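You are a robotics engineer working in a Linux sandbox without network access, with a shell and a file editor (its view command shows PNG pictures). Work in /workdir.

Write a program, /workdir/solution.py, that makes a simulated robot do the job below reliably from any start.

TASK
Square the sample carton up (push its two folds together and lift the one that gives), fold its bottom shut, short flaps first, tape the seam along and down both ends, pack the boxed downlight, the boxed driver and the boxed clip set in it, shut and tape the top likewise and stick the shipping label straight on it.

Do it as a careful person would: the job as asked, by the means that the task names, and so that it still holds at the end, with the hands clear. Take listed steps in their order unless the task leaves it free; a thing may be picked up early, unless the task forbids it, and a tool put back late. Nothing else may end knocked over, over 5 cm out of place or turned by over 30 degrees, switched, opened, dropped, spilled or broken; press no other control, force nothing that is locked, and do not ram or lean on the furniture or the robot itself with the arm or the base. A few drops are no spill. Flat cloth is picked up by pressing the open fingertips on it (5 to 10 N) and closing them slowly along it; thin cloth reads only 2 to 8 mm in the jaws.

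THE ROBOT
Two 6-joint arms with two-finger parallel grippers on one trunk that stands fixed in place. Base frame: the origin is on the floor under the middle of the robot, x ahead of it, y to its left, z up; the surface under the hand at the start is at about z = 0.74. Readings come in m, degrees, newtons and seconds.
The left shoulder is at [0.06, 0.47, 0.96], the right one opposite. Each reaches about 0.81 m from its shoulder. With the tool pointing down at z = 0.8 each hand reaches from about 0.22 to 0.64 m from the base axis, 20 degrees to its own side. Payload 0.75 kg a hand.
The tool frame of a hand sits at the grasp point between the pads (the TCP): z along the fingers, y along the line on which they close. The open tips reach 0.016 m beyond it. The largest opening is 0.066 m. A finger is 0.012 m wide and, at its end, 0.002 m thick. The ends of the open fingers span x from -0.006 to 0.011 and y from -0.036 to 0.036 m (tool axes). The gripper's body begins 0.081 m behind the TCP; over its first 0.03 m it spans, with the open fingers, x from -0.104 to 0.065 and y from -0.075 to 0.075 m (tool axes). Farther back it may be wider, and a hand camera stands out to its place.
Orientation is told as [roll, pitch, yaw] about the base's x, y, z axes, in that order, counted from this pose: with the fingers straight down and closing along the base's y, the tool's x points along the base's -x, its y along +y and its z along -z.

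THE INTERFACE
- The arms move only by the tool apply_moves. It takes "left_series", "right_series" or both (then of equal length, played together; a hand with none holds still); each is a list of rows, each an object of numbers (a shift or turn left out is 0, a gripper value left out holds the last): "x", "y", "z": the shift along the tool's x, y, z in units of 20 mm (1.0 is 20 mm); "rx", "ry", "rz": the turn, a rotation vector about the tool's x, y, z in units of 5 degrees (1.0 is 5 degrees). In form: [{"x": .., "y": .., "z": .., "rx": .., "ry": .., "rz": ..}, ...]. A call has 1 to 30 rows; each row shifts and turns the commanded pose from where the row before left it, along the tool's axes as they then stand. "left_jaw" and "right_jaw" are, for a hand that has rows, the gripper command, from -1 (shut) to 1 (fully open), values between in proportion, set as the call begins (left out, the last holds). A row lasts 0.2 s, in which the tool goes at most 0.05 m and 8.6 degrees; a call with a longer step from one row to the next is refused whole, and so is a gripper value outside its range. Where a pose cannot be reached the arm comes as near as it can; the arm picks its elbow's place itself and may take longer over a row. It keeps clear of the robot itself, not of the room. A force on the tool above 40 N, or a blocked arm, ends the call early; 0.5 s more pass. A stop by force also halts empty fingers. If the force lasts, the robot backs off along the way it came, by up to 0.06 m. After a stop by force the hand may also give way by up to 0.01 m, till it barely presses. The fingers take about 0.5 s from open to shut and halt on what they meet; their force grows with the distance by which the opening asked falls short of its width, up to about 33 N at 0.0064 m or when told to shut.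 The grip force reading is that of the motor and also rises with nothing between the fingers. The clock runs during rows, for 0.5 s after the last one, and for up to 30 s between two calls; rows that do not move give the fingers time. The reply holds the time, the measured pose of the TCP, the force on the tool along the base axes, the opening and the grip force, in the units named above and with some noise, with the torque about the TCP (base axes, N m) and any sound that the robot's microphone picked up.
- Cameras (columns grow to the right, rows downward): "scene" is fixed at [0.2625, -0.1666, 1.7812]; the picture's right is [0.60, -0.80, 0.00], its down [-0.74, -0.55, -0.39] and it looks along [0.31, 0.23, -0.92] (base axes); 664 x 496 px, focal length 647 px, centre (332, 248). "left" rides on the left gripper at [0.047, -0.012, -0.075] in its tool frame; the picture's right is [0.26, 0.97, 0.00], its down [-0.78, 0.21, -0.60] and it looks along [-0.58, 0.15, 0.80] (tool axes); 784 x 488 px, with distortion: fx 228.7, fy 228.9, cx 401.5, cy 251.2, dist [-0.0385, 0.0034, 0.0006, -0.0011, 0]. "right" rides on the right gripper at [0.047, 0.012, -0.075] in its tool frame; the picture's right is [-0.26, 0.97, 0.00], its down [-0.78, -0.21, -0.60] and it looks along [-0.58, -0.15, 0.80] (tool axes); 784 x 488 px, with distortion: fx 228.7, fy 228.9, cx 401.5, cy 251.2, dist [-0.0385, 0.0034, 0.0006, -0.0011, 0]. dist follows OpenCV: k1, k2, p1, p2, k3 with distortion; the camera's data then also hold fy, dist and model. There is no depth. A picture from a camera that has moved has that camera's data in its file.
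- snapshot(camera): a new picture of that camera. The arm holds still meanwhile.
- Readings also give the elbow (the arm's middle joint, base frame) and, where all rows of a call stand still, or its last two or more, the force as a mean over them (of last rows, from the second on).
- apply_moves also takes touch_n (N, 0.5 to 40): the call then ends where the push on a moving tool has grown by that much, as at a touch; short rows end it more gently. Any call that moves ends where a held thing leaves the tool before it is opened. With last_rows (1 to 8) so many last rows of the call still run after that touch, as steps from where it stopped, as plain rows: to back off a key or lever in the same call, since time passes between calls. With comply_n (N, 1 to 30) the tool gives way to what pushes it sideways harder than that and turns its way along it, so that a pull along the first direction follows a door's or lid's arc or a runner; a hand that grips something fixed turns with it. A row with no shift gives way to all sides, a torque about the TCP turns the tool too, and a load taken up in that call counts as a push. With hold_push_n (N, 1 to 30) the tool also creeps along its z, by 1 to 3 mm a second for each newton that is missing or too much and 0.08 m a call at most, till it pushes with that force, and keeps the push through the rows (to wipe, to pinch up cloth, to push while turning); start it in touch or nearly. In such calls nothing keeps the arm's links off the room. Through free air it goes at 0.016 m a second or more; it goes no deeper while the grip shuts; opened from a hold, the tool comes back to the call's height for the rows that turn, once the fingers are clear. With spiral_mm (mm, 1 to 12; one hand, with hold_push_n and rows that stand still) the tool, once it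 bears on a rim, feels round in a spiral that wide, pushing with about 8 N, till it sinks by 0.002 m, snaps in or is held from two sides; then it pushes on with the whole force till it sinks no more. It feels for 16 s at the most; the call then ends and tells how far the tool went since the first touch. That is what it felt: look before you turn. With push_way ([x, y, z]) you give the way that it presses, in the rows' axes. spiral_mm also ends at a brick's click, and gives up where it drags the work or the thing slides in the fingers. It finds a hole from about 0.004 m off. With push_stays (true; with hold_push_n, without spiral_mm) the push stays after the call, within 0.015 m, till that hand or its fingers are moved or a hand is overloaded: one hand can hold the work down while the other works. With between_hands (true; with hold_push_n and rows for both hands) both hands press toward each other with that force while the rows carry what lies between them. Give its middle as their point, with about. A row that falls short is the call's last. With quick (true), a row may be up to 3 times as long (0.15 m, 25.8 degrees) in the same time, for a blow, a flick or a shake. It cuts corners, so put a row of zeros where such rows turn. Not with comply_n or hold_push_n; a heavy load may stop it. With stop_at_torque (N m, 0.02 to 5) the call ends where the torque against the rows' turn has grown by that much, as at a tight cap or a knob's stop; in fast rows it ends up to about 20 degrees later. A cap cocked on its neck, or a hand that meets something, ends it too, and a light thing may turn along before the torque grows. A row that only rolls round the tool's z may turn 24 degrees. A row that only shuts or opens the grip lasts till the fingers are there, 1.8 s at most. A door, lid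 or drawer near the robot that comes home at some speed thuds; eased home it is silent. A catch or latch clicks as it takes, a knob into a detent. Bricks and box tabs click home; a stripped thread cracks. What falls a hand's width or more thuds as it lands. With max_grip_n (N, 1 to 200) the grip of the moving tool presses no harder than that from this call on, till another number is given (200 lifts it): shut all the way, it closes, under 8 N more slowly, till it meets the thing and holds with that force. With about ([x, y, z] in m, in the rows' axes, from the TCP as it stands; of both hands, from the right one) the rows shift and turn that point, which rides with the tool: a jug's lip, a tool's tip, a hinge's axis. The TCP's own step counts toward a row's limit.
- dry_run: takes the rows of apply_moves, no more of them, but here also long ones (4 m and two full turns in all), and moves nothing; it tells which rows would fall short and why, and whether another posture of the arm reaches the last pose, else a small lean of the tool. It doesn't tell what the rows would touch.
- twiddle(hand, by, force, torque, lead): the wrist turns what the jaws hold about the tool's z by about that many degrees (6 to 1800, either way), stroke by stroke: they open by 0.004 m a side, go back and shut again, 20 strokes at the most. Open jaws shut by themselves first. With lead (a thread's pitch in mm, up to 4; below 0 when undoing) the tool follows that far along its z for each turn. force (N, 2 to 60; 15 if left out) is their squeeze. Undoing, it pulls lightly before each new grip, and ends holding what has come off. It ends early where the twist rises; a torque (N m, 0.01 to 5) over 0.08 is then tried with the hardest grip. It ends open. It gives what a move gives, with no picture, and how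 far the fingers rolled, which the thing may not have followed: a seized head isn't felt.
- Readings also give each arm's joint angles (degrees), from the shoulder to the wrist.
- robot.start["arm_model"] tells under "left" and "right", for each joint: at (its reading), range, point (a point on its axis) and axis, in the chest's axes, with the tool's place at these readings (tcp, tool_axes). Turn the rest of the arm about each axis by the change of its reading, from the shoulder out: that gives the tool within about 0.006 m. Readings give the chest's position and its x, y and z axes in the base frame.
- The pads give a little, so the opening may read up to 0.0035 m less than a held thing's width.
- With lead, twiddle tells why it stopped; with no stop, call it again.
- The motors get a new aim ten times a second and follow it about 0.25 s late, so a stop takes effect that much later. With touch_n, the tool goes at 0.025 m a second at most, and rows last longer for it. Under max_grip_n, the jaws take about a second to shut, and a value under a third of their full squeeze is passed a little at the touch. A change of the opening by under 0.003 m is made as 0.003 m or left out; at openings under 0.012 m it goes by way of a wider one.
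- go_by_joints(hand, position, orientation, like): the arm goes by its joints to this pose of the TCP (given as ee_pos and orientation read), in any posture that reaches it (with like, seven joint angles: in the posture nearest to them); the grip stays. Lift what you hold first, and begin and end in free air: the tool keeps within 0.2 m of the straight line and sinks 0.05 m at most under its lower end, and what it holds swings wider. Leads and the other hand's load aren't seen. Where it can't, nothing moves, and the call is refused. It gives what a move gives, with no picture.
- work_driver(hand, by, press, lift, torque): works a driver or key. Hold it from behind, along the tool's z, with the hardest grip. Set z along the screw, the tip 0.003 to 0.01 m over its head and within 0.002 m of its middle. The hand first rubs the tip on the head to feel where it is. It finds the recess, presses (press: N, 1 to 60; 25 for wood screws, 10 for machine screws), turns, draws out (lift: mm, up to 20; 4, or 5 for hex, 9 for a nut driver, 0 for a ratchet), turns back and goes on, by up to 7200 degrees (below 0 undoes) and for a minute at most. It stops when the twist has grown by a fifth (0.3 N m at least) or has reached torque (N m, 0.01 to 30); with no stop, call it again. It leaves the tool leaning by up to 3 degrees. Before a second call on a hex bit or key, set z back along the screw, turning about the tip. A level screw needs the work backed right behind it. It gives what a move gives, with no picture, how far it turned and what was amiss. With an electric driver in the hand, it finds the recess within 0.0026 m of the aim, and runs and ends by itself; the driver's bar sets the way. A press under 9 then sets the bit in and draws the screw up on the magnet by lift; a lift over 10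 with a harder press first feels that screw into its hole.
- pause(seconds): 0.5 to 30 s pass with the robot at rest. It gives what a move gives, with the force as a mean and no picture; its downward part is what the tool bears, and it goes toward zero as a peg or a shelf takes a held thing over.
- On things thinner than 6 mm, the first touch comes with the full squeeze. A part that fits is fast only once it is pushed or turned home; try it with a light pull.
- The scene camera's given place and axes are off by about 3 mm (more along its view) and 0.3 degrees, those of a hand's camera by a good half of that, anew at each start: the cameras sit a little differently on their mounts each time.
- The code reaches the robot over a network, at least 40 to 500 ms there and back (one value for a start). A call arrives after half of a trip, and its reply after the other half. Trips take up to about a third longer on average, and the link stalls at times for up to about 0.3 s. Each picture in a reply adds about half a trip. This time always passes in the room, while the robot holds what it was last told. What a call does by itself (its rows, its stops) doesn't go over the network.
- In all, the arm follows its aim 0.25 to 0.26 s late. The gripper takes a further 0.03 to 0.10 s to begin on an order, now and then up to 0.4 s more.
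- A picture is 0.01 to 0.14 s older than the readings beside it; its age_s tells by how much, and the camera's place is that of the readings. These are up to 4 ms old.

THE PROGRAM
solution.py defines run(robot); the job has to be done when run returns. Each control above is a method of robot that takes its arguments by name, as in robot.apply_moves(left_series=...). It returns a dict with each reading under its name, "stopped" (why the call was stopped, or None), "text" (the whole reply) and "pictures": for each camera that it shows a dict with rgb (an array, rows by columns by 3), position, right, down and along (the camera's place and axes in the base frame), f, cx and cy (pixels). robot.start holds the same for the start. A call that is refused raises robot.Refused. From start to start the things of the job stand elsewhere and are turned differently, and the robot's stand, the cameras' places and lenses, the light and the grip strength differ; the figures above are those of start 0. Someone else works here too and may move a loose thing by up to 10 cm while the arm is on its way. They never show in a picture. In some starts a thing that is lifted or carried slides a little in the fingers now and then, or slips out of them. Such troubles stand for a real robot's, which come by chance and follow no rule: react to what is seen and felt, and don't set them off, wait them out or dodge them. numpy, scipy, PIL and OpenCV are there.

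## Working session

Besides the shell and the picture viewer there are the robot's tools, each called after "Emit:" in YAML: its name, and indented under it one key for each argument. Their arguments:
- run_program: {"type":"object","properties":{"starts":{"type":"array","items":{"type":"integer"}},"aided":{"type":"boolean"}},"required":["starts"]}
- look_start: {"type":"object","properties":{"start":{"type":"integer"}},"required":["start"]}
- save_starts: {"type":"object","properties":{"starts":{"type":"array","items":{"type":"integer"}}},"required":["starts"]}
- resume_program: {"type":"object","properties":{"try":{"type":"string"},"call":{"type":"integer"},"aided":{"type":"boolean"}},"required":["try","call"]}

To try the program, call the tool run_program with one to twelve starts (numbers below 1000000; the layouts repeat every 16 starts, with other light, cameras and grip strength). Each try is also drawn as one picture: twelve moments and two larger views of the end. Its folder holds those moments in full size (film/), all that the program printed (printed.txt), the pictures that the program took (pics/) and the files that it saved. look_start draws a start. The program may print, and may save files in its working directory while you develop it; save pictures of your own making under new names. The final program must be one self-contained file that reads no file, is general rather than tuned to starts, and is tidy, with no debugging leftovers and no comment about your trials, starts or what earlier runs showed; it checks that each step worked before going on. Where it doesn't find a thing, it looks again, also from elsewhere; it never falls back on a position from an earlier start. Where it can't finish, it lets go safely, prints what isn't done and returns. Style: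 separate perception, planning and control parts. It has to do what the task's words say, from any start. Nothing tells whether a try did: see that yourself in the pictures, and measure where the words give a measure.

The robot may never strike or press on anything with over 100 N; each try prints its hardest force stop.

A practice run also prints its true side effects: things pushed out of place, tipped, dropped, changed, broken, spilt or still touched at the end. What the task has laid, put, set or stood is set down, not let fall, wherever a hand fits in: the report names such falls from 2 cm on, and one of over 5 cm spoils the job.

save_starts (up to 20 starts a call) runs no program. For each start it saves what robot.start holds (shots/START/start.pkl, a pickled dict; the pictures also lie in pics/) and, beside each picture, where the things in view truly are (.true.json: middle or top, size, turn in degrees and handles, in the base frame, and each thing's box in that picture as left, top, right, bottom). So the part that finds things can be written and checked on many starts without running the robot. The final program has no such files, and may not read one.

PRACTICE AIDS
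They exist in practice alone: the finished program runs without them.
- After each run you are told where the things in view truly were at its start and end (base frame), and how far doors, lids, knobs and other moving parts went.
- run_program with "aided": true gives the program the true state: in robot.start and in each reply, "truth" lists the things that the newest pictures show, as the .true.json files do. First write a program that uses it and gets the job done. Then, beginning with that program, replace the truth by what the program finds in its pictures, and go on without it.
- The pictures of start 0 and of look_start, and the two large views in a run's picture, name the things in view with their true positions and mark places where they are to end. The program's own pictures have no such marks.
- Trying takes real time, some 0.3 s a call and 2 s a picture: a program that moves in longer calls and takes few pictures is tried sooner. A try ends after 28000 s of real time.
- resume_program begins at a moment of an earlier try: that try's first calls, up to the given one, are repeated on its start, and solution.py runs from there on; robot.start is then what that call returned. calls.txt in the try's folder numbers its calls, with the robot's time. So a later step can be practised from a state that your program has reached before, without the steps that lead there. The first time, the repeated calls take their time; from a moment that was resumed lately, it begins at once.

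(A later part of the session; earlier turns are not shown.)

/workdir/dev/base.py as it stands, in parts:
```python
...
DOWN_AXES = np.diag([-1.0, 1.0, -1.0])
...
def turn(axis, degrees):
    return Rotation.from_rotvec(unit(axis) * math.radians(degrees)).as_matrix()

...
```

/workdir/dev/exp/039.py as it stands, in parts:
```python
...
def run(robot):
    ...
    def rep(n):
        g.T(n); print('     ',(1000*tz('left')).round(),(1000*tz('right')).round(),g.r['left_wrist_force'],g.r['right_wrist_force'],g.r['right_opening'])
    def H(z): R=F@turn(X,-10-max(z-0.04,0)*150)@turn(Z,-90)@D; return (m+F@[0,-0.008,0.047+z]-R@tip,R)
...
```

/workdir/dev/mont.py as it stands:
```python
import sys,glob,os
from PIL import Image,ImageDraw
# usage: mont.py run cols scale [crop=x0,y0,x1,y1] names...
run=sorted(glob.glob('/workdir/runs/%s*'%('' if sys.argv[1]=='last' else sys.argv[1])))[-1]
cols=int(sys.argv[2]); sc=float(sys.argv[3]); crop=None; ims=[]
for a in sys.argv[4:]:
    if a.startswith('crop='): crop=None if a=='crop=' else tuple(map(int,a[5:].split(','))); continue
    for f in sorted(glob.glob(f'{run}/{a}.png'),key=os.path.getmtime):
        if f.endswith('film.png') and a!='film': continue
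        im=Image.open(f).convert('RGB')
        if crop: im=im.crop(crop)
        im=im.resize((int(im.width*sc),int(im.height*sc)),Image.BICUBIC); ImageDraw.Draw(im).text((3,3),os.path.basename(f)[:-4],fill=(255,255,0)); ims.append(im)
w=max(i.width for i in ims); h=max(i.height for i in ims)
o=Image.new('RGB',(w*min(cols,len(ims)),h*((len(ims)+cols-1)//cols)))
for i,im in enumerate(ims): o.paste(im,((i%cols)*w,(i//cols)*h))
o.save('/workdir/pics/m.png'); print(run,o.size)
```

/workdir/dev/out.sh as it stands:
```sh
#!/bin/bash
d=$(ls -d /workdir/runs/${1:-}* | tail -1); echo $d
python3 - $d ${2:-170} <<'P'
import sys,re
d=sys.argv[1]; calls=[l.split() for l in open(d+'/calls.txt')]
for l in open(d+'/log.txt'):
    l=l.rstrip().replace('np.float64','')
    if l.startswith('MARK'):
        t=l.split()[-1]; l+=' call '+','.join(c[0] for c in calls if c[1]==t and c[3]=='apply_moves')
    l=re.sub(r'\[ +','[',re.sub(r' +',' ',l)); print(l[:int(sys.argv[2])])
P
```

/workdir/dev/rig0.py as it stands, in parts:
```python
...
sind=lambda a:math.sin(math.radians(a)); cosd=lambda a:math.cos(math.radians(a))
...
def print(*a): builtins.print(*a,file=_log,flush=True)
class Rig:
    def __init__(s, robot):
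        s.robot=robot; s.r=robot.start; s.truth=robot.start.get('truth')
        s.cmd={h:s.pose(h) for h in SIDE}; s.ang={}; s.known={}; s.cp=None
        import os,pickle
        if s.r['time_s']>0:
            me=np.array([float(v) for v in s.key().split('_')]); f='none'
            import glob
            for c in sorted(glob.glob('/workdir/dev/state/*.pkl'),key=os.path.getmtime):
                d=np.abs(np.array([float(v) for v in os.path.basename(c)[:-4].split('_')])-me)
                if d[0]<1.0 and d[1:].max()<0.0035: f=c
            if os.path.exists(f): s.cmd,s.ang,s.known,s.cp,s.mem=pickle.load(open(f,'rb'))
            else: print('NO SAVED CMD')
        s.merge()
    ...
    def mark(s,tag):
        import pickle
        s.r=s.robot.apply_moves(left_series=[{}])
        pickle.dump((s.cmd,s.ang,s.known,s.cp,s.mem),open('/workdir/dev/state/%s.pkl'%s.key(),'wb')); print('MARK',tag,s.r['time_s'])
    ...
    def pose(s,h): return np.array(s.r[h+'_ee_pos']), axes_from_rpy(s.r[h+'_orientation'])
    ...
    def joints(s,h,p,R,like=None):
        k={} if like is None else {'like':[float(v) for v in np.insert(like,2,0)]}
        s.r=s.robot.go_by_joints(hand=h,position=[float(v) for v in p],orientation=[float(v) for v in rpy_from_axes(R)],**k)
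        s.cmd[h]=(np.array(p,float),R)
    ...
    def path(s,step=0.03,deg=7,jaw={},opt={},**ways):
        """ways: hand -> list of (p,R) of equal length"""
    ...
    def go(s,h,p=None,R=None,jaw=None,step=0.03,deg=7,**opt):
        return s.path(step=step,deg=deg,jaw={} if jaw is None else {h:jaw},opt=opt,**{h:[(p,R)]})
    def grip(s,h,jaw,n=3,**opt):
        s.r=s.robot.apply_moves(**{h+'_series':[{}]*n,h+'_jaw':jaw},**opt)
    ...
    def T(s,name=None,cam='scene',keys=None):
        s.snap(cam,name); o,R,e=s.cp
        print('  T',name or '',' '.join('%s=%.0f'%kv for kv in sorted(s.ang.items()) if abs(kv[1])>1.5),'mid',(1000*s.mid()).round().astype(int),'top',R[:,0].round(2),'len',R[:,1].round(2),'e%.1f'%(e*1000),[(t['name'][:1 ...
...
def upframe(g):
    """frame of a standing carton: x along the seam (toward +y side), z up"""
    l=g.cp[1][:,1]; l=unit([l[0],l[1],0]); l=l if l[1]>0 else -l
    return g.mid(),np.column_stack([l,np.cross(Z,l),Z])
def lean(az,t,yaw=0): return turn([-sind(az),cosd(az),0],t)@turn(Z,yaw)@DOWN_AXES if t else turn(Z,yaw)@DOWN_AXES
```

View /workdir/pics/m.png

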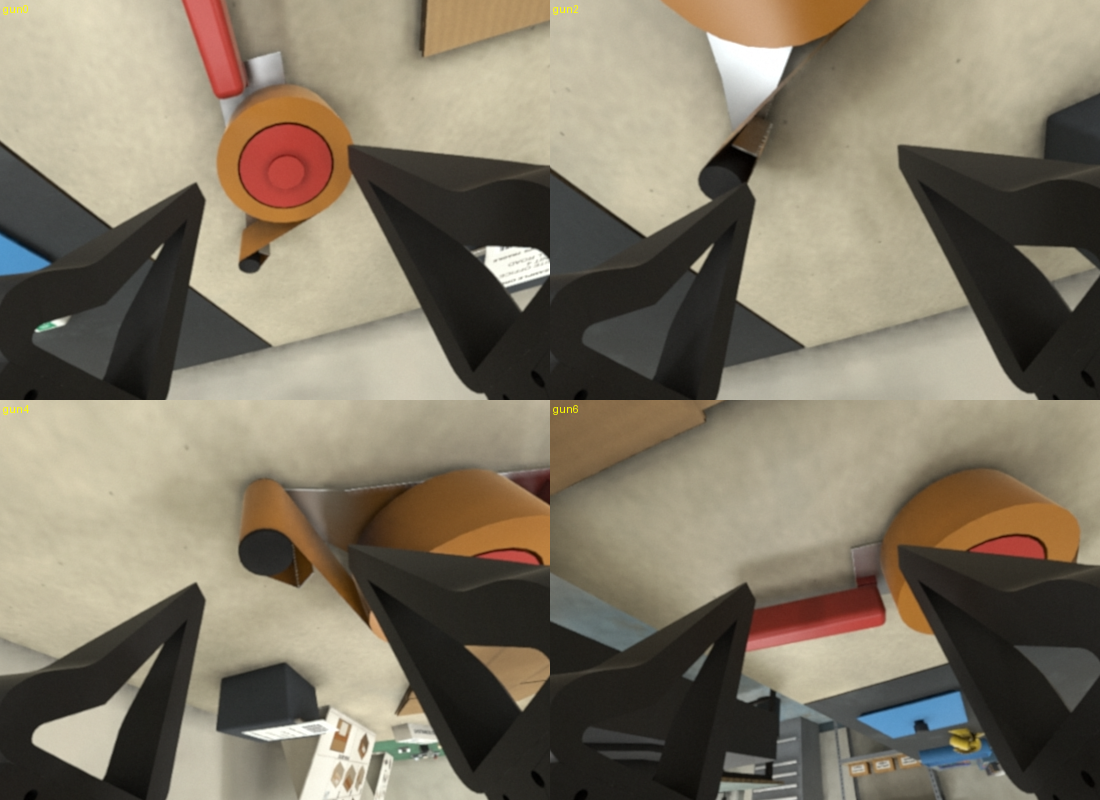

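```bash
cd /workdir
cat > solution.py <<'E'
import sys; sys.path.insert(0,'/workdir/dev')
from rig0 import *
@safe
def run(robot):
    g=Rig(robot); D=DOWN_AXES; tip=np.array([0,0,0.015])
    g.T('a'); m,F=upframe(g)
    tz=lambda h:((g.pose(h)[0]+g.pose(h)[1]@tip-m)@F)
    def rep(n):
        g.T(n); print('     ',(1000*tz('left')).round(),(1000*tz('right')).round(),g.r['left_wrist_force'],g.r['right_wrist_force'])
    g.go('left',g.cmd['left'][0]-Z*0.004)
    g.go('right',g.cmd['right'][0]+F@[0,0.03,0.01]); rep('b'); m,F=upframe(g)
    R=lean(240,35,0)
    def Lg(f,r=0.06,gap=0.004,up=0,x=0.0):
        return (m+F@[x,(0.085-r*sind(f)+gap*cosd(f)),0.0505+r*cosd(f)+gap*sind(f)+up]-R@tip,R)
    g.path(step=0.008,right=[Lg(0,gap=0.02,r=0.07)]+[Lg(f,r=0.07) for f in range(0,41,10)]); rep('r40'); m,F=upframe(g)
    g.path(step=0.008,right=[Lg(f,r=0.07) for f in range(50,71,10)]); rep('r70'); m,F=upframe(g)
    g.path(step=0.008,right=[Lg(80,r=0.07,x=-0.02),Lg(90,r=0.07,x=-0.04,up=-0.004)]); rep('r90'); g.mark('both')
E
```

```text
(no output)
```

Emit:
resume_program:
  try: "040_start11"
  call: 138
  aided: true

```text
start 11: the program ran to its end; ended at 308 s after 11 calls; force stops 0; side effects: order front bottom is still touched; order back bottom is still touched; picture: runs/043_start11/film.png
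truly, at the start (base frame, m): sample carton middle [0.378, 0.009, 0.742], turned -102.0 degrees; boxed downlight middle [0.495, 0.324, 0.761], turned -60.0 degrees; sample carton inside top [0.334, 0.018, 0.828], turned -102.0 degrees; boxed driver middle [0.305, 0.422, 0.756], turned 6.0 degrees; boxed clip set middle [0.321, 0.292, 0.755], turned -37.0 degrees; shipping label middle [0.66, -0.255, 0.815], turned -91.0 degrees; sample carton back wall middle [0.343, -0.158, 0.752], turned to 178.0 degrees (shut 90.0, open 0.0); sample carton back bottom flap middle [0.251, -0.138, 0.752], turned to 0.0 degrees (shut 90.0, open 0.0); sample carton left wall middle [0.385, 0.043, 0.749], turned to 2.0 degrees (shut 90.0, open 0.0); sample carton back top flap middle [0.434, -0.177, 0.752], turned to 0.0 degrees (shut 90.0, open 0.0); sample carton front bottom flap middle [0.286, 0.028, 0.742], turned to 0.0 degrees (shut 90.0, open 0.0); sample carton left bottom flap middle [0.297, 0.062, 0.749], turned to 0.0 degrees (shut 90.0, open 0.0); sample carton front top flap middle [0.469, -0.011, 0.742], turned to 0.0 degrees (shut 90.0, open 0.0); sample carton left top flap middle [0.473, 0.024, 0.749], turned to 0.0 degrees (shut 90.0, open 0.0); leaflet middle [0.727, 0.136, 0.873], turned -86.0 degrees; red tape gun middle [0.428, -0.428, 0.769], turned -16.0 degrees
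truly, at the end (base frame, m): sample carton middle [0.485, 0.0, 0.876], turned -5.0 degrees; boxed downlight middle [0.495, 0.324, 0.761], turned -60.0 degrees; boxed driver middle [0.305, 0.422, 0.756], turned 6.0 degrees; shipping label middle [0.66, -0.255, 0.815], turned -91.0 degrees; sample carton front bottom flap middle [0.485, 0.001, 0.97], turned to -0.6 degrees (shut 90.0, open 0.0); sample carton left bottom flap middle [0.416, 0.092, 0.923], turned to 89.1 degrees (shut 90.0, open 0.0); sample carton back bottom flap middle [0.502, 0.131, 0.931], turned to 82.9 degrees (shut 90.0, open 0.0); sample carton right bottom flap middle [0.574, 0.082, 0.922], turned to 89.6 degrees (shut 90.0, open 0.0); sample carton left wall middle [0.374, 0.097, 0.875], turned to 87.7 degrees (shut 90.0, open 0.0); sample carton front top flap middle [0.484, -0.003, 0.783], turned to -3.4 degrees (shut 90.0, open 0.0); sample carton right wall middle [0.616, 0.077, 0.875], turned to 87.7 degrees (shut 90.0, open 0.0); sample carton back wall middle [0.505, 0.173, 0.874], turned to 92.3 degrees (shut 90.0, open 0.0); sample carton left top flap middle [0.373, 0.096, 0.785], turned to -1.3 degrees (shut 90.0, open 0.0); sample carton right top flap middle [0.615, 0.075, 0.785], turned to 1.2 degrees (shut 90.0, open 0.0); leaflet middle [0.727, 0.136, 0.873], turned -86.0 degrees; label feeder middle [0.686, -0.256, 0.777], turned -91.0 degrees
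truly, parts that move: sample carton back wall turns from 90 (shut) to 0 (open) degrees: 178 at the start, 91.9 to 178 on the way, 92.3 at the end; sample carton back bottom flap turns from 90 (shut) to 0 (open) degrees: 0 at the start, 0 to 83.6 on the way, 82.9 at the end; sample carton left wall turns from 90 (shut) to 0 (open) degrees: 2 at the start, 2 to 88.1 on the way, 87.7 at the end; sample carton back top flap turns from 90 (shut) to 0 (open) degrees: 0 at the start, 0 to 0 on the way, 0 at the end; sample carton front bottom flap turns from 90 (shut) to 0 (open) degrees: 0 at the start, -0.6 to 6.7 on the way, -0.6 at the end; sample carton left bottom flap turns from 90 (shut) to 0 (open) degrees: 0 at the start, 0 to 89.3 on the way, 89.1 at the end; sample carton front top flap turns from 90 (shut) to 0 (open) degrees: 0 at the start, -6.7 to 0 on the way, -3.4 at the end; sample carton left top flap turns from 90 (shut) to 0 (open) degrees: 0 at the start, -1.3 to 0 on the way, -1.3 at the end
```

```bash
cd /workdir; dev/out.sh; python3 dev/mont.py last 4 0.8 crop=150,100,520,420 b r40 r70 r90
```

```text
/workdir/runs/043_start11
 T a bb=80 bt=10 ft=-5 lb=89 rb=90 th=88 mid [426 -11 876] top [-0. -0. -1.] len [-0.8 0.61 -0. ] e0.6
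 T b bb=83 bt=10 lb=89 rb=90 th=88 mid [426 -12 876] top [-0. -0.01 -1. ] len [-0.79 0.61 -0. ] e0.4
 [-5. 42. 38.] [-6. 124. 42.] [0.0, -1.3, 4.5] [2.8, 3.6, -1.4]
 T r40 bb=84 bt=10 fb=7 lb=89 rb=90 th=88 mid [449 18 876] top [-0. -0.01 -1. ] len [-0.93 0.38 -0. ] e0.5
 [-9. 29. 37.] [-5. 52. 95.] [2.3, 3.2, 4.8] [-5.7, -9.7, 0.7]
 T r70 bb=83 bt=10 fb=2 ft=-7 lb=89 rb=90 th=88 mid [476 60 874] top [-0. -0.02 -1. ] len [-0.98 0.21 0. ] e0.6
 [-12. 29. 36.] [-17. 42. 74.] [3.6, 13.0, 9.5] [-12.0, -19.5, 7.5]
STOPPED stopped in row 7 (left hand): the arm was blocked; the commanded pose is now the measured one
 T r90 bb=83 bt=10 ft=-4 lb=89 rb=90 th=88 mid [495 87 875] top [-0. -0.01 -1. ] len [-1. 0.08 -0. ] e0.6
 [-12. 49. 38.] [-16. 63. 76.] [-0.7, 1.8, 1.7] [6.1, 4.4, 4.9]
MARK both 308.2 call 149
/workdir/runs/043_start11 (1184, 256)
```

```bash
cd /workdir; cat runs/038_start11/solution.py; dev/out.sh 038; python3 dev/mont.py 039 4 0.8 crop=150,100,520,420 pinch f40 out f70
```

```text
import sys; sys.path.insert(0,'/workdir/dev')
from rig0 import *
@safe
def run(robot):
    g=Rig(robot); D=DOWN_AXES; tip=np.array([0,0,0.015])
    g.T('a'); m,F=upframe(g)
    tz=lambda h:((g.pose(h)[0]+g.pose(h)[1]@tip-m)@F)
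    def rep(n):
        g.T(n); print('     ',(1000*tz('left')).round(),(1000*tz('right')).round(),g.r['left_wrist_force'],g.r['right_wrist_force'],g.r['right_opening'])
    def H(z): R=F@turn(X,-10-max(z-0.04,0)*150)@turn(Z,-90)@D; return (m+F@[0,-0.008,0.047+z]-R@tip,R)
    g.path(jaw={'right':1},right=[H(0.12),H(0.04)]); rep('h40')
    for z in (0.0,-0.012,-0.025): g.path(step=0.005,right=[H(z)]); rep('h%d'%(z*1000))
    g.path(step=0.005,right=[H(-0.012)]); g.mark('holder')
    def Pn(f,back=0,t=50):
        Q=F@turn(X,-f); R=Q@turn(Y,t)@D
        return (m+F@[0,-0.085,0.0505]+Q@[0.095,-0.002,0.066]-R[:,2]*back,R)
    g.path(jaw={'left':0.2},left=[Pn(0,0.08)]); g.path(step=0.008,left=[Pn(0)]); g.grip('left',-1,4); rep('pinch')
    g.path(deg=4,left=[Pn(f) for f in (10,20,30,40)]); rep('f40')
    g.path(step=0.01,right=[H(0.04),H(0.12)]); g.go('right',g.cmd['right'][0]+np.array([-0.05,-0.15,0.0])); rep('out'); g.mark('pinch40')
    g.path(deg=4,left=[Pn(f) for f in (50,60,70)]); rep('f70')
    g.grip('left',0,4); g.path(deg=4,left=[Pn(f) for f in (60,50,40,30)]); rep('b30'); g.path(step=0.01,left=[Pn(30,0.07)]); rep('rel'); g.mark('one long')
/workdir/runs/038_start11
 T a lb=76 rb=74 th=88 mid [398 -47 876] top [-0. -0. -1.] len [-0.82 0.57 0. ] e0.5
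 T h40 lb=76 rb=74 th=88 mid [398 -47 876] top [-0. -0. -1.] len [-0.82 0.57 0. ] e0.5
 [224. -206. 201.] [-2. -4. 75.] [2.0, -1.6, 0.5] [-5.0, -6.2, -2.5] 0.0655
 T h0 lb=90 rb=84 th=88 mid [398 -46 876] top [-0. -0. -1.] len [-0.82 0.57 0. ] e0.5
 [224. -206. 201.] [-2. -7. 46.] [1.4, -2.0, 0.7] [-0.8, -0.4, 4.9] 0.0603
 T h-12 lb=101 rb=96 th=88 mid [398 -46 876] top [-0. 0. -1.] len [-0.82 0.57 0. ] e0.5
 [224. -206. 201.] [-1. -7. 30.] [1.6, -1.6, 0.6] [0.2, 0.6, 2.1] 0.061
 T h-25 lb=108 rb=102 th=88 mid [398 -47 876] top [-0. -0. -1.] len [-0.82 0.57 0. ] e0.5
 [224. -206. 201.] [-0. -7. 19.] [1.6, -1.0, 0.8] [0.4, 1.2, 4.3] 0.0648
MARK holder 253.1 call 106
LIMIT left 18 22 [0.321 0.132 1.052] [56. -12. 117. -15. 30. 189.]
EXIT
/workdir/runs/039_start11 (1184, 256)
```

View /workdir/pics/m.png

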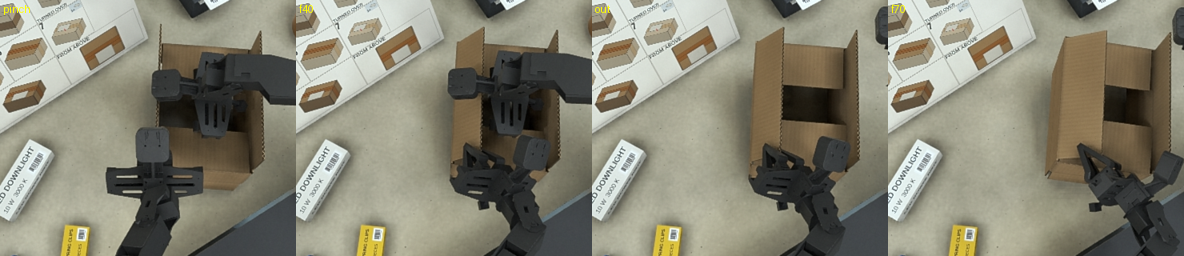

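```bash
cd /workdir; dev/out.sh 036; dev/out.sh 034; python3 dev/mont.py 036 2 1.3 crop=150,100,520,420 f130 f138; cat runs/036_start11/calls.txt | sed -n 70,80p
```

```text
/workdir/runs/036_start11
 T a ft=2 th=90 mid [437 2 876] top [0. 0. -1.] len [-0.01 1. -0. ] e0.5
 T f130 bb=2 ft=2 lb=124 rb=120 th=89 mid [437 0 876] top [-0. 0. -1.] len [-0.01 1. 0. ] e0.4
 [76. -7. 21.] [-76. -7. 21.] [3.7, -1.3, 12.0] [3.8, 1.4, 11.8]
 T f138 bb=3 ft=2 lb=125 rb=122 th=89 mid [436 0 876] top [0. -0. -1.] len [-0.01 1. -0. ] e0.6
 [77. -7. 20.] [-77. -7. 20.] [6.3, -5.4, 14.7] [2.7, 4.4, 13.9]
 T hold bb=3 ft=2 lb=125 rb=122 th=89 mid [435 0 876] top [0. 0. -1.] len [-0.01 1. 0. ] e0.5
 [77. -6. 20.] [-77. -6. 20.] [0.4, -0.6, 14.0] [1.1, 1.0, 13.7]
 T rel ft=2 lb=76 rb=74 th=89 mid [430 -1 876] top [0. 0. -1.] len [-0.01 1. 0. ] e0.6
 [102. 3. 136.] [-102. 2. 135.] [0.1, -0.7, -2.7] [0.1, 0.3, -2.8]
 T pinch lb=76 rb=74 th=89 mid [430 -1 876] top [0. -0. -1.] len [-0.01 1. -0. ] e0.6
 [251. 95. 201.] [-27. 87. 91.] [3.9, -2.6, 1.3] [-1.9, -1.8, 2.8]
 T yawed lb=76 rb=74 th=88 mid [398 -47 876] top [-0. -0. -1.] len [-0.82 0.57 0. ] e0.5
 [251. 96. 201.] [-135. 63. 160.] [2.0, -2.0, 0.5] [-5.7, -4.4, -3.1]
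MARK yawed 241.4 call 95
 T l40 bb=8 bt=6 fb=9 ft=-4 lb=76 rb=74 th=90 mid [418 -34 876] top [-0. 0. -1.] len [-0.76 0.65 0. ] e0.5
 [-13. -114. 96.] [-2. 64. 87.] [3.6, 19.1, 6.2] [-13.9, -18.3, 6.9]
STOPPED stopped in row 5 (left hand): the arm was blocked (hand on something outside); the commanded pose is now the measured one
 T l90 bb=7 bt=3 fb=3 lb=76 rb=74 th=90 mid [430 -26 876] top [-0. 0. -1.] len [-0.74 0.68 0. ] e0.5
 [-23. -129. 92.] [1. 55. 71.] [0.6, 0.4, 0.4] [1.1, 1.7, -0.3]
 T lhold bb=6 fb=3 lb=76 rb=74 th=90 mid [429 -26 877] top [0. 0. -1.] len [-0.74 0.67 0. ] e0.5
 [-22. -130. 93.] [0. 56. 74.] [1.1, 0.7, -0.8] [-0.5, -0.5, -1.0]
STOPPED stopped in row 13 (left hand): the arm was blocked (hand on something outside); the commanded pose is now the measured one
 T lrel lb=76 rb=73 th=88 mid [416 -31 876] top [-0. 0. -1.] len [-0.8 0.6 0. ] e0.5
 [2. -119. 130.] [1. 123. 142.] [0.6, -1.4, -2.6] [2.5, 3.9, 0.9]
MARK roof 320.0 call 108
/workdir/runs/034_start11
 T a ft=2 th=90 mid [437 2 876] top [0. 0. -1.] len [-0.01 1. -0. ] e0.5
 T f90 ft=2 lb=95 rb=96 th=90 mid [436 2 876] top [0. 0. -1.] len [-0.01 1. 0. ] e0.5
 [6. 71. 46.] [5. -70. 45.] [-3.9, 6.8, 3.8] [-2.3, -6.3, 2.2]
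 T r90 ft=2 lb=49 rb=50 th=90 mid [432 1 876] top [0. 0. -1.] len [-0.02 1. 0. ] e0.5
 [-2. 112. 90.] [0. -113. 90.] [6.6, -3.2, -0.5] [4.5, 3.6, -1.0]
 T f120 bt=2 ft=2 lb=116 rb=116 th=89 mid [436 3 876] top [0. 0. -1.] len [-0.02 1. 0. ] e0.5
 [2. 75. 27.] [3. -75. 27.] [1.7, -1.4, 6.2] [1.1, 0.3, 8.7]
 T r120 ft=2 lb=61 rb=62 th=89 mid [432 2 876] top [0. 0. -1.] len [-0.02 1. 0. ] e0.5
 [-2. 91. 70.] [-1. -91. 69.] [5.0, -2.9, -0.6] [5.5, 3.7, -0.7]
 T w120 ft=2 lb=61 rb=61 th=89 mid [432 2 876] top [0. -0. -1.] len [-0.02 1. -0. ] e0.6
 [-3. 92. 72.] [-2. -92. 71.] [2.8, -1.2, -1.7] [2.8, 1.7, -1.1]
MARK r120 189.3 call 87
 T f140 bb=2 ft=2 lb=124 rb=120 th=89 mid [434 3 876] top [-0. -0. -1.] len [-0.02 1. -0. ] e0.4
 [2. 77. 20.] [3. -76. 24.] [3.5, -4.5, 12.6] [2.6, 4.6, 13.7]
 T r140 ft=2 lb=70 rb=73 th=89 mid [432 2 876] top [-0. -0. -1.] len [-0.02 1. -0. ] e0.6
 [-2. 84. 64.] [-2. -84. 64.] [5.2, -3.2, -0.5] [5.2, 5.0, -0.4]
 T w140 ft=2 lb=68 rb=70 th=89 mid [432 2 876] top [-0. 0. -1.] len [-0.02 1. 0. ] e0.5
 [-2. 85. 66.] [-2. -85. 66.] [2.1, -2.1, -0.2] [2.8, 1.0, -0.3]
MARK r140 216.6 call 94
/workdir/runs/036_start11 (962, 416)
70 141.8 s apply_moves
71 146.1 s go_by_joints
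72 148.7 s go_by_joints
73 148.8 s snapshot
74 149.8 s apply_moves
75 150.0 s snapshot
76 152.7 s apply_moves
77 157.3 s apply_moves
78 157.4 s snapshot
79 158.4 s apply_moves
80 158.4 s snapshot
```

View /workdir/pics/m.png

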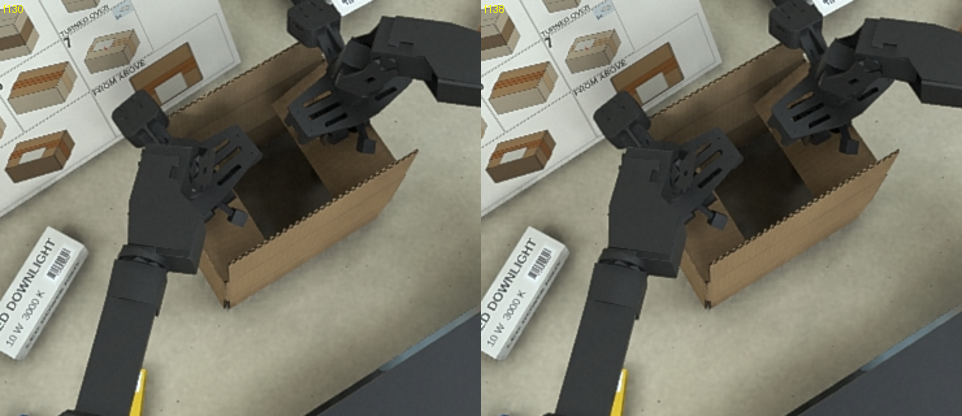

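```bash
cd /workdir
cat > solution.py <<'E'
import sys; sys.path.insert(0,'/workdir/dev')
from rig0 import *
@safe
def run(robot):
    g=Rig(robot); D=DOWN_AXES; tip=np.array([0,0,0.015])
    g.joints('left',np.array([0.36,0.25,1.1]),D,like=[40,0,90,0,90,40]); g.joints('right',np.array([0.36,-0.25,1.1]),D,like=[40,0,90,0,90,40])
    g.T('a'); m,F=upframe(g)
    tz=lambda h:((g.pose(h)[0]+g.pose(h)[1]@tip-m)@F)
    def rep(n):
        g.T(n); print('     ',(1000*tz('left')).round(),(1000*tz('right')).round(),g.r['left_wrist_force'],g.r['right_wrist_force'])
    def S(s,f,r=0.05,gap=0.004):
        t=55-55*min(max(f,0),130)/130; R=F@turn(X,-20)@turn(Y,s*t)@turn(Z,-90)@D
        return (m+F@[s*(0.12-r*sind(f)+gap*cosd(f)),-0.035,0.047+r*cosd(f)+gap*sind(f)]-R@tip,R)
    def both(fs,step=0.01,**k): g.path(step=step,jaw={'left':-1,'right':-1},left=[S(1,f,**k) for f in fs],right=[S(-1,f,**k) for f in fs])
    both([0],0.03,gap=0.04)
    both(range(0,131,10)); rep('f130')
    both([140]); rep('f140'); both([150]); rep('f150'); both([160]); rep('f160'); g.mark('f160')
    g.r=robot.pause(seconds=30); g.r=robot.pause(seconds=30); rep('hold')
    both(range(150,69,-10)); both([70],0.02,gap=0.08); rep('rel'); g.mark('rel')
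E
```

```text
(no output)
```

Emit:
resume_program:
  try: "033_start11"
  call: 74
  aided: true

```text
start 11: the program ran to its end; ended at 229 s after 20 calls; force stops 0; side effects: none; picture: runs/044_start11/film.png
truly, at the start (base frame, m): sample carton middle [0.378, 0.009, 0.742], turned -102.0 degrees; boxed downlight middle [0.495, 0.324, 0.761], turned -60.0 degrees; sample carton inside top [0.334, 0.018, 0.828], turned -102.0 degrees; boxed driver middle [0.305, 0.422, 0.756], turned 6.0 degrees; boxed clip set middle [0.321, 0.292, 0.755], turned -37.0 degrees; shipping label middle [0.66, -0.255, 0.815], turned -91.0 degrees; sample carton back wall middle [0.343, -0.158, 0.752], turned to 178.0 degrees (shut 90.0, open 0.0); sample carton back bottom flap middle [0.251, -0.138, 0.752], turned to 0.0 degrees (shut 90.0, open 0.0); sample carton left wall middle [0.385, 0.043, 0.749], turned to 2.0 degrees (shut 90.0, open 0.0); sample carton back top flap middle [0.434, -0.177, 0.752], turned to 0.0 degrees (shut 90.0, open 0.0); sample carton front bottom flap middle [0.286, 0.028, 0.742], turned to 0.0 degrees (shut 90.0, open 0.0); sample carton left bottom flap middle [0.297, 0.062, 0.749], turned to 0.0 degrees (shut 90.0, open 0.0); sample carton front top flap middle [0.469, -0.011, 0.742], turned to 0.0 degrees (shut 90.0, open 0.0); sample carton left top flap middle [0.473, 0.024, 0.749], turned to 0.0 degrees (shut 90.0, open 0.0); leaflet middle [0.727, 0.136, 0.873], turned -86.0 degrees; red tape gun middle [0.428, -0.428, 0.769], turned -16.0 degrees
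truly, at the end (base frame, m): sample carton middle [0.357, 0.006, 0.876], turned -90.0 degrees; boxed downlight middle [0.495, 0.324, 0.761], turned -60.0 degrees; sample carton inside top [0.443, 0.007, 0.921], turned -90.0 degrees; boxed driver middle [0.305, 0.422, 0.756], turned 6.0 degrees; boxed clip set middle [0.321, 0.292, 0.755], turned -37.0 degrees; shipping label middle [0.66, -0.255, 0.815], turned -91.0 degrees; sample carton right bottom flap middle [0.446, -0.076, 0.916], turned to 99.2 degrees (shut 90.0, open 0.0); sample carton left bottom flap middle [0.441, 0.083, 0.916], turned to 99.2 degrees (shut 90.0, open 0.0); sample carton back bottom flap middle [0.531, 0.001, 0.97], turned to -1.1 degrees (shut 90.0, open 0.0); sample carton left wall middle [0.443, 0.126, 0.876], turned to 87.7 degrees (shut 90.0, open 0.0); sample carton right wall middle [0.444, -0.118, 0.876], turned to 87.7 degrees (shut 90.0, open 0.0); sample carton front bottom flap middle [0.357, 0.006, 0.97], turned to 0.2 degrees (shut 90.0, open 0.0); sample carton back wall middle [0.53, 0.001, 0.876], turned to 92.3 degrees (shut 90.0, open 0.0); sample carton left top flap middle [0.443, 0.126, 0.787], turned to -0.0 degrees (shut 90.0, open 0.0); sample carton right top flap middle [0.444, -0.118, 0.787], turned to 0.0 degrees (shut 90.0, open 0.0); sample carton back top flap middle [0.53, 0.001, 0.783], turned to 0.4 degrees (shut 90.0, open 0.0)
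truly, parts that move: sample carton back wall turns from 90 (shut) to 0 (open) degrees: 178 at the start, 89.7 to 178 on the way, 92.3 at the end; sample carton back bottom flap turns from 90 (shut) to 0 (open) degrees: 0 at the start, -1.1 to 0 on the way, -1.1 at the end; sample carton left wall turns from 90 (shut) to 0 (open) degrees: 2 at the start, 2 to 90.3 on the way, 87.7 at the end; sample carton back top flap turns from 90 (shut) to 0 (open) degrees: 0 at the start, -0.7 to 0.6 on the way, 0.4 at the end; sample carton front bottom flap turns from 90 (shut) to 0 (open) degrees: 0 at the start, 0 to 0.2 on the way, 0.2 at the end; sample carton left bottom flap turns from 90 (shut) to 0 (open) degrees: 0 at the start, 0 to 156.1 on the way, 99.2 at the end; sample carton front top flap turns from 90 (shut) to 0 (open) degrees: 0 at the start, 0 to 0 on the way, 0 at the end; sample carton left top flap turns from 90 (shut) to 0 (open) degrees: 0 at the start, 0 to 0 on the way, -0 at the end
```

```bash
cd /workdir; dev/out.sh; python3 dev/mont.py last 3 1 crop=150,100,520,420 f130 f160 rel
```

```text
/workdir/runs/044_start11
 T a ft=2 th=90 mid [437 2 876] top [0. 0. -1.] len [-0.01 1. -0. ] e0.5
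 T f130 ft=2 lb=134 rb=131 th=88 mid [442 4 876] top [0. 0. -1.] len [-0.02 1. 0. ] e0.5
 [79. -31. 12.] [-78. -31. 11.] [-4.6, 3.2, 1.6] [-4.0, -4.2, 2.4]
 T f140 ft=2 lb=140 rb=137 th=88 mid [442 4 876] top [0. 0. -1.] len [-0.02 1. 0. ] e0.5
 [80. -31. 4.] [-79. -31. 4.] [2.1, -3.9, 3.3] [3.2, 5.1, 2.7]
 T f150 ft=2 lb=146 rb=149 th=88 mid [443 4 876] top [0. -0. -1.] len [-0.02 1. -0. ] e0.5
 [84. -29. -4.] [-87. -30. -9.] [3.7, -6.4, 4.2] [3.8, 7.4, 1.2]
 T f160 ft=2 lb=156 rb=152 th=88 mid [442 4 876] top [0. 0. -1.] len [-0.02 1. 0. ] e0.4
 [92. -28. -13.] [-91. -29. -12.] [4.4, -9.5, 1.6] [6.0, 10.3, 1.7]
MARK f160 162.8 call 87
 T hold ft=2 lb=156 rb=152 th=88 mid [440 3 876] top [0. 0. -1.] len [-0.02 1. 0. ] e0.5
 [92. -25. -12.] [-92. -25. -11.] [0.9, -4.9, -0.5] [0.0, 4.8, -0.3]
 T rel ft=2 lb=99 rb=99 th=88 mid [444 4 876] top [0. 0. -1.] len [-0.01 1. 0. ] e0.6
 [100. -31. 114.] [-100. -32. 113.] [-0.5, -0.1, -2.8] [-0.4, 0.1, -3.2]
MARK rel 229.2 call 94
/workdir/runs/044_start11 (1110, 320)
```

```bash
cd /workdir; cp solution.py dev/exp/044.py
cat > solution.py <<'E'
import sys; sys.path.insert(0,'/workdir/dev')
from rig0 import *
@safe
def run(robot):
    g=Rig(robot); D=DOWN_AXES; tip=np.array([0,0,0.015])
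    g.T('a'); m,F=upframe(g)
    tz=lambda h:((g.pose(h)[0]+g.pose(h)[1]@tip-m)@F)
    def rep(n):
        g.T(n); print('     ',(1000*tz('left')).round(),(1000*tz('right')).round(),g.r['left_wrist_force'],g.r['right_wrist_force'])
    g.go('left',np.array([0.33,0.25,1.1]),D)
    def Pn(m,F,z): return (m+F@[-0.03,0.0868,z],F@turn(Y,-20)@D)
    g.path(jaw={'right':0.2},right=[Pn(m,F,0.18),Pn(m,F,0.112)]); g.grip('right',-1,4); rep('pinch')
    m2=np.array([0.39,-0.04,m[2]]); a0=math.degrees(math.atan2(F[1,0],F[0,0]))
    g.path(step=0.01,deg=3,right=[Pn(m+(m2-m)*s,turn(Z,a0+(145-a0)*s),0.114) for s in np.linspace(0,1,7)])
    g.grip('right',0.2,4); g.go('right',g.cmd['right'][0]+Z*0.07); rep('yawed'); g.mark('yawed')
    m,F=upframe(g)
    RL=F@turn(Y,35)@turn(Z,180)@D; RR=lean(250,35,0)
    def Lg(s,f,r=0.06,gap=0.004,up=0):
        R=RL if s<0 else RR
        return (m+F@[-s*0.005,s*(0.085-r*sind(f)+gap*cosd(f)),0.0505+r*cosd(f)+gap*sind(f)+up]-R@tip,R)
    def both(fs,step=0.008,**k): g.path(step=step,jaw={'left':-1,'right':-1},left=[Lg(-1,f,**k) for f in fs],right=[Lg(1,f,**k) for f in fs])
    both([0],0.03,gap=0.03,r=0.12); both([0],0.02,gap=0.025)
    both(range(0,41,10)); rep('l40'); both(range(50,91,10)); rep('l90'); both([90],up=-0.004); rep('flat'); g.mark('flat')
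    m,F=upframe(g); z=g.cmd['left'][0][2]
    p=m+F@[0.06,-0.025,0.05]-RL@tip; g.go('left',p,step=0.008); rep('slid')
    g.go('left',p+F@[0,0.025,0],step=0.008,jaw=1); rep('open')
    g.go('right',g.cmd['right'][0]+np.array([0,-0.05,0.08])); rep('held'); g.mark('held')
E
```

```text
(no output)
```

Emit:
resume_program:
  try: "044_start11"
  call: 94
  aided: true

```text
start 11: the program ran to its end; ended at 268 s after 26 calls; force stops 0; side effects: order back bottom is still touched; order front bottom is still touched; picture: runs/045_start11/film.png
truly, at the start (base frame, m): sample carton middle [0.378, 0.009, 0.742], turned -102.0 degrees; boxed downlight middle [0.495, 0.324, 0.761], turned -60.0 degrees; sample carton inside top [0.334, 0.018, 0.828], turned -102.0 degrees; boxed driver middle [0.305, 0.422, 0.756], turned 6.0 degrees; boxed clip set middle [0.321, 0.292, 0.755], turned -37.0 degrees; shipping label middle [0.66, -0.255, 0.815], turned -91.0 degrees; sample carton back wall middle [0.343, -0.158, 0.752], turned to 178.0 degrees (shut 90.0, open 0.0); sample carton back bottom flap middle [0.251, -0.138, 0.752], turned to 0.0 degrees (shut 90.0, open 0.0); sample carton left wall middle [0.385, 0.043, 0.749], turned to 2.0 degrees (shut 90.0, open 0.0); sample carton back top flap middle [0.434, -0.177, 0.752], turned to 0.0 degrees (shut 90.0, open 0.0); sample carton front bottom flap middle [0.286, 0.028, 0.742], turned to 0.0 degrees (shut 90.0, open 0.0); sample carton left bottom flap middle [0.297, 0.062, 0.749], turned to 0.0 degrees (shut 90.0, open 0.0); sample carton front top flap middle [0.469, -0.011, 0.742], turned to 0.0 degrees (shut 90.0, open 0.0); sample carton left top flap middle [0.473, 0.024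, 0.749], turned to 0.0 degrees (shut 90.0, open 0.0); leaflet middle [0.727, 0.136, 0.873], turned -86.0 degrees; red tape gun middle [0.428, -0.428, 0.769], turned -16.0 degrees
truly, at the end (base frame, m): sample carton middle [0.364, -0.099, 0.876], turned -21.0 degrees; boxed downlight middle [0.495, 0.324, 0.761], turned -60.0 degrees; sample carton inside top [0.394, -0.018, 0.921], turned -21.0 degrees; boxed driver middle [0.305, 0.422, 0.756], turned 6.0 degrees; boxed clip set middle [0.321, 0.292, 0.755], turned -37.0 degrees; shipping label middle [0.66, -0.255, 0.815], turned -91.0 degrees; sample carton left bottom flap middle [0.318, 0.013, 0.919], turned to 95.6 degrees (shut 90.0, open 0.0); sample carton back bottom flap middle [0.404, 0.025, 0.927], turned to 90.4 degrees (shut 90.0, open 0.0); sample carton front bottom flap middle [0.379, -0.059, 0.929], turned to 87.6 degrees (shut 90.0, open 0.0); sample carton left wall middle [0.277, 0.026, 0.876], turned to 92.1 degrees (shut 90.0, open 0.0); sample carton back wall middle [0.419, 0.066, 0.876], turned to 87.9 degrees (shut 90.0, open 0.0); sample carton right bottom flap middle [0.464, -0.046, 0.921], turned to 93.0 degrees (shut 90.0, open 0.0); sample carton left top flap middle [0.277, 0.026, 0.786], turned to -0.0 degrees (shut 90.0, open 0.0); sample carton right wall middle [0.505, -0.059, 0.876], turned to 92.1 degrees (shut 90.0, open 0.0); sample carton back top flap middle [0.419, 0.067, 0.783], turned to -1.1 degrees (shut 90.0, open 0.0); sample carton front top flap middle [0.365, -0.097, 0.783], turned to 3.3 degrees (shut 90.0, open 0.0)
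truly, parts that move: sample carton back wall turns from 90 (shut) to 0 (open) degrees: 178 at the start, 87.8 to 178 on the way, 87.9 at the end; sample carton back bottom flap turns from 90 (shut) to 0 (open) degrees: 0 at the start, -1.1 to 90.4 on the way, 90.4 at the end; sample carton left wall turns from 90 (shut) to 0 (open) degrees: 2 at the start, 2 to 92.2 on the way, 92.1 at the end; sample carton back top flap turns from 90 (shut) to 0 (open) degrees: 0 at the start, -1.1 to 2.2 on the way, -1.1 at the end; sample carton front bottom flap turns from 90 (shut) to 0 (open) degrees: 0 at the start, -0.8 to 90.4 on the way, 87.6 at the end; sample carton left bottom flap turns from 90 (shut) to 0 (open) degrees: 0 at the start, 0 to 156.1 on the way, 95.6 at the end; sample carton front top flap turns from 90 (shut) to 0 (open) degrees: 0 at the start, -1.6 to 3.3 on the way, 3.3 at the end; sample carton left top flap turns from 90 (shut) to 0 (open) degrees: 0 at the start, 0 to 0 on the way, -0 at the end
```

```bash
cd /workdir; dev/out.sh; python3 dev/mont.py last 3 1 crop=150,100,520,420 l40 l90 flat slid open held
```

```text
/workdir/runs/045_start11
 T a ft=2 lb=99 rb=99 th=88 mid [444 4 876] top [0. 0. -1.] len [-0.01 1. 0. ] e0.6
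 T pinch lb=99 rb=99 th=88 mid [444 4 876] top [-0. 0. -1.] len [-0.01 1. 0. ] e0.6
 [247. 111. 201.] [-26. 87. 91.] [2.4, -1.0, 0.4] [-1.9, -3.3, 2.3]
 T yawed lb=97 rb=98 th=88 mid [388 -37 876] top [-0. -0. -1.] len [-0.82 0.57 -0. ] e0.5
 [247. 111. 201.] [-129. 86. 158.] [1.4, -0.2, -0.1] [-4.9, -3.7, -3.0]
MARK yawed 247.8 call 104
 T l40 bb=30 fb=23 lb=97 rb=97 th=88 mid [408 -29 876] top [-0. 0. -1.] len [-0.89 0.45 0. ] e0.5
 [-1. -89. 90.] [-13. 59. 88.] [-0.7, 14.6, 3.4] [-6.3, -12.2, 3.8]
 T l90 bb=90 bt=2 fb=90 ft=-2 lb=96 rb=94 th=88 mid [409 -28 876] top [-0. 0. -1.] len [-0.89 0.46 0. ] e0.5
 [-5. -47. 58.] [-9. 27. 54.] [3.4, 2.5, 8.9] [-4.0, -6.4, 8.7]
 T flat bb=90 bt=2 fb=90 lb=96 rb=94 th=88 mid [408 -29 876] top [0. -0. -1.] len [-0.89 0.45 -0. ] e0.6
 [-5. -46. 58.] [-9. 25. 54.] [1.5, 3.2, 12.6] [-2.1, -4.0, 11.8]
MARK flat 262.2 call 113
 T slid bb=90 fb=90 ft=2 lb=96 rb=94 th=92 mid [393 -16 876] top [0. -0. -1.] len [-0.93 0.36 -0. ] e0.6
 [46. -31. 59.] [18. 39. 55.] [6.5, -7.6, 9.5] [-1.9, 0.5, 7.2]
 T open bb=90 bt=2 fb=90 lb=96 rb=94 th=92 mid [393 -12 876] top [0. 0. -1.] len [-0.94 0.35 -0. ] e0.5
 [55. -7. 59.] [17. 39. 54.] [-4.7, 10.2, 14.0] [-2.7, -2.8, 12.3]
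 T held bb=90 fb=88 ft=3 lb=96 rb=93 th=92 mid [391 -16 876] top [0. 0. -1.] len [-0.94 0.35 -0. ] e0.5
 [55. -2. 59.] [-8. 89. 110.] [-2.1, 5.9, 12.0] [-0.5, 0.8, -3.2]
MARK held 268.4 call 120
/workdir/runs/045_start11 (1110, 640)
```

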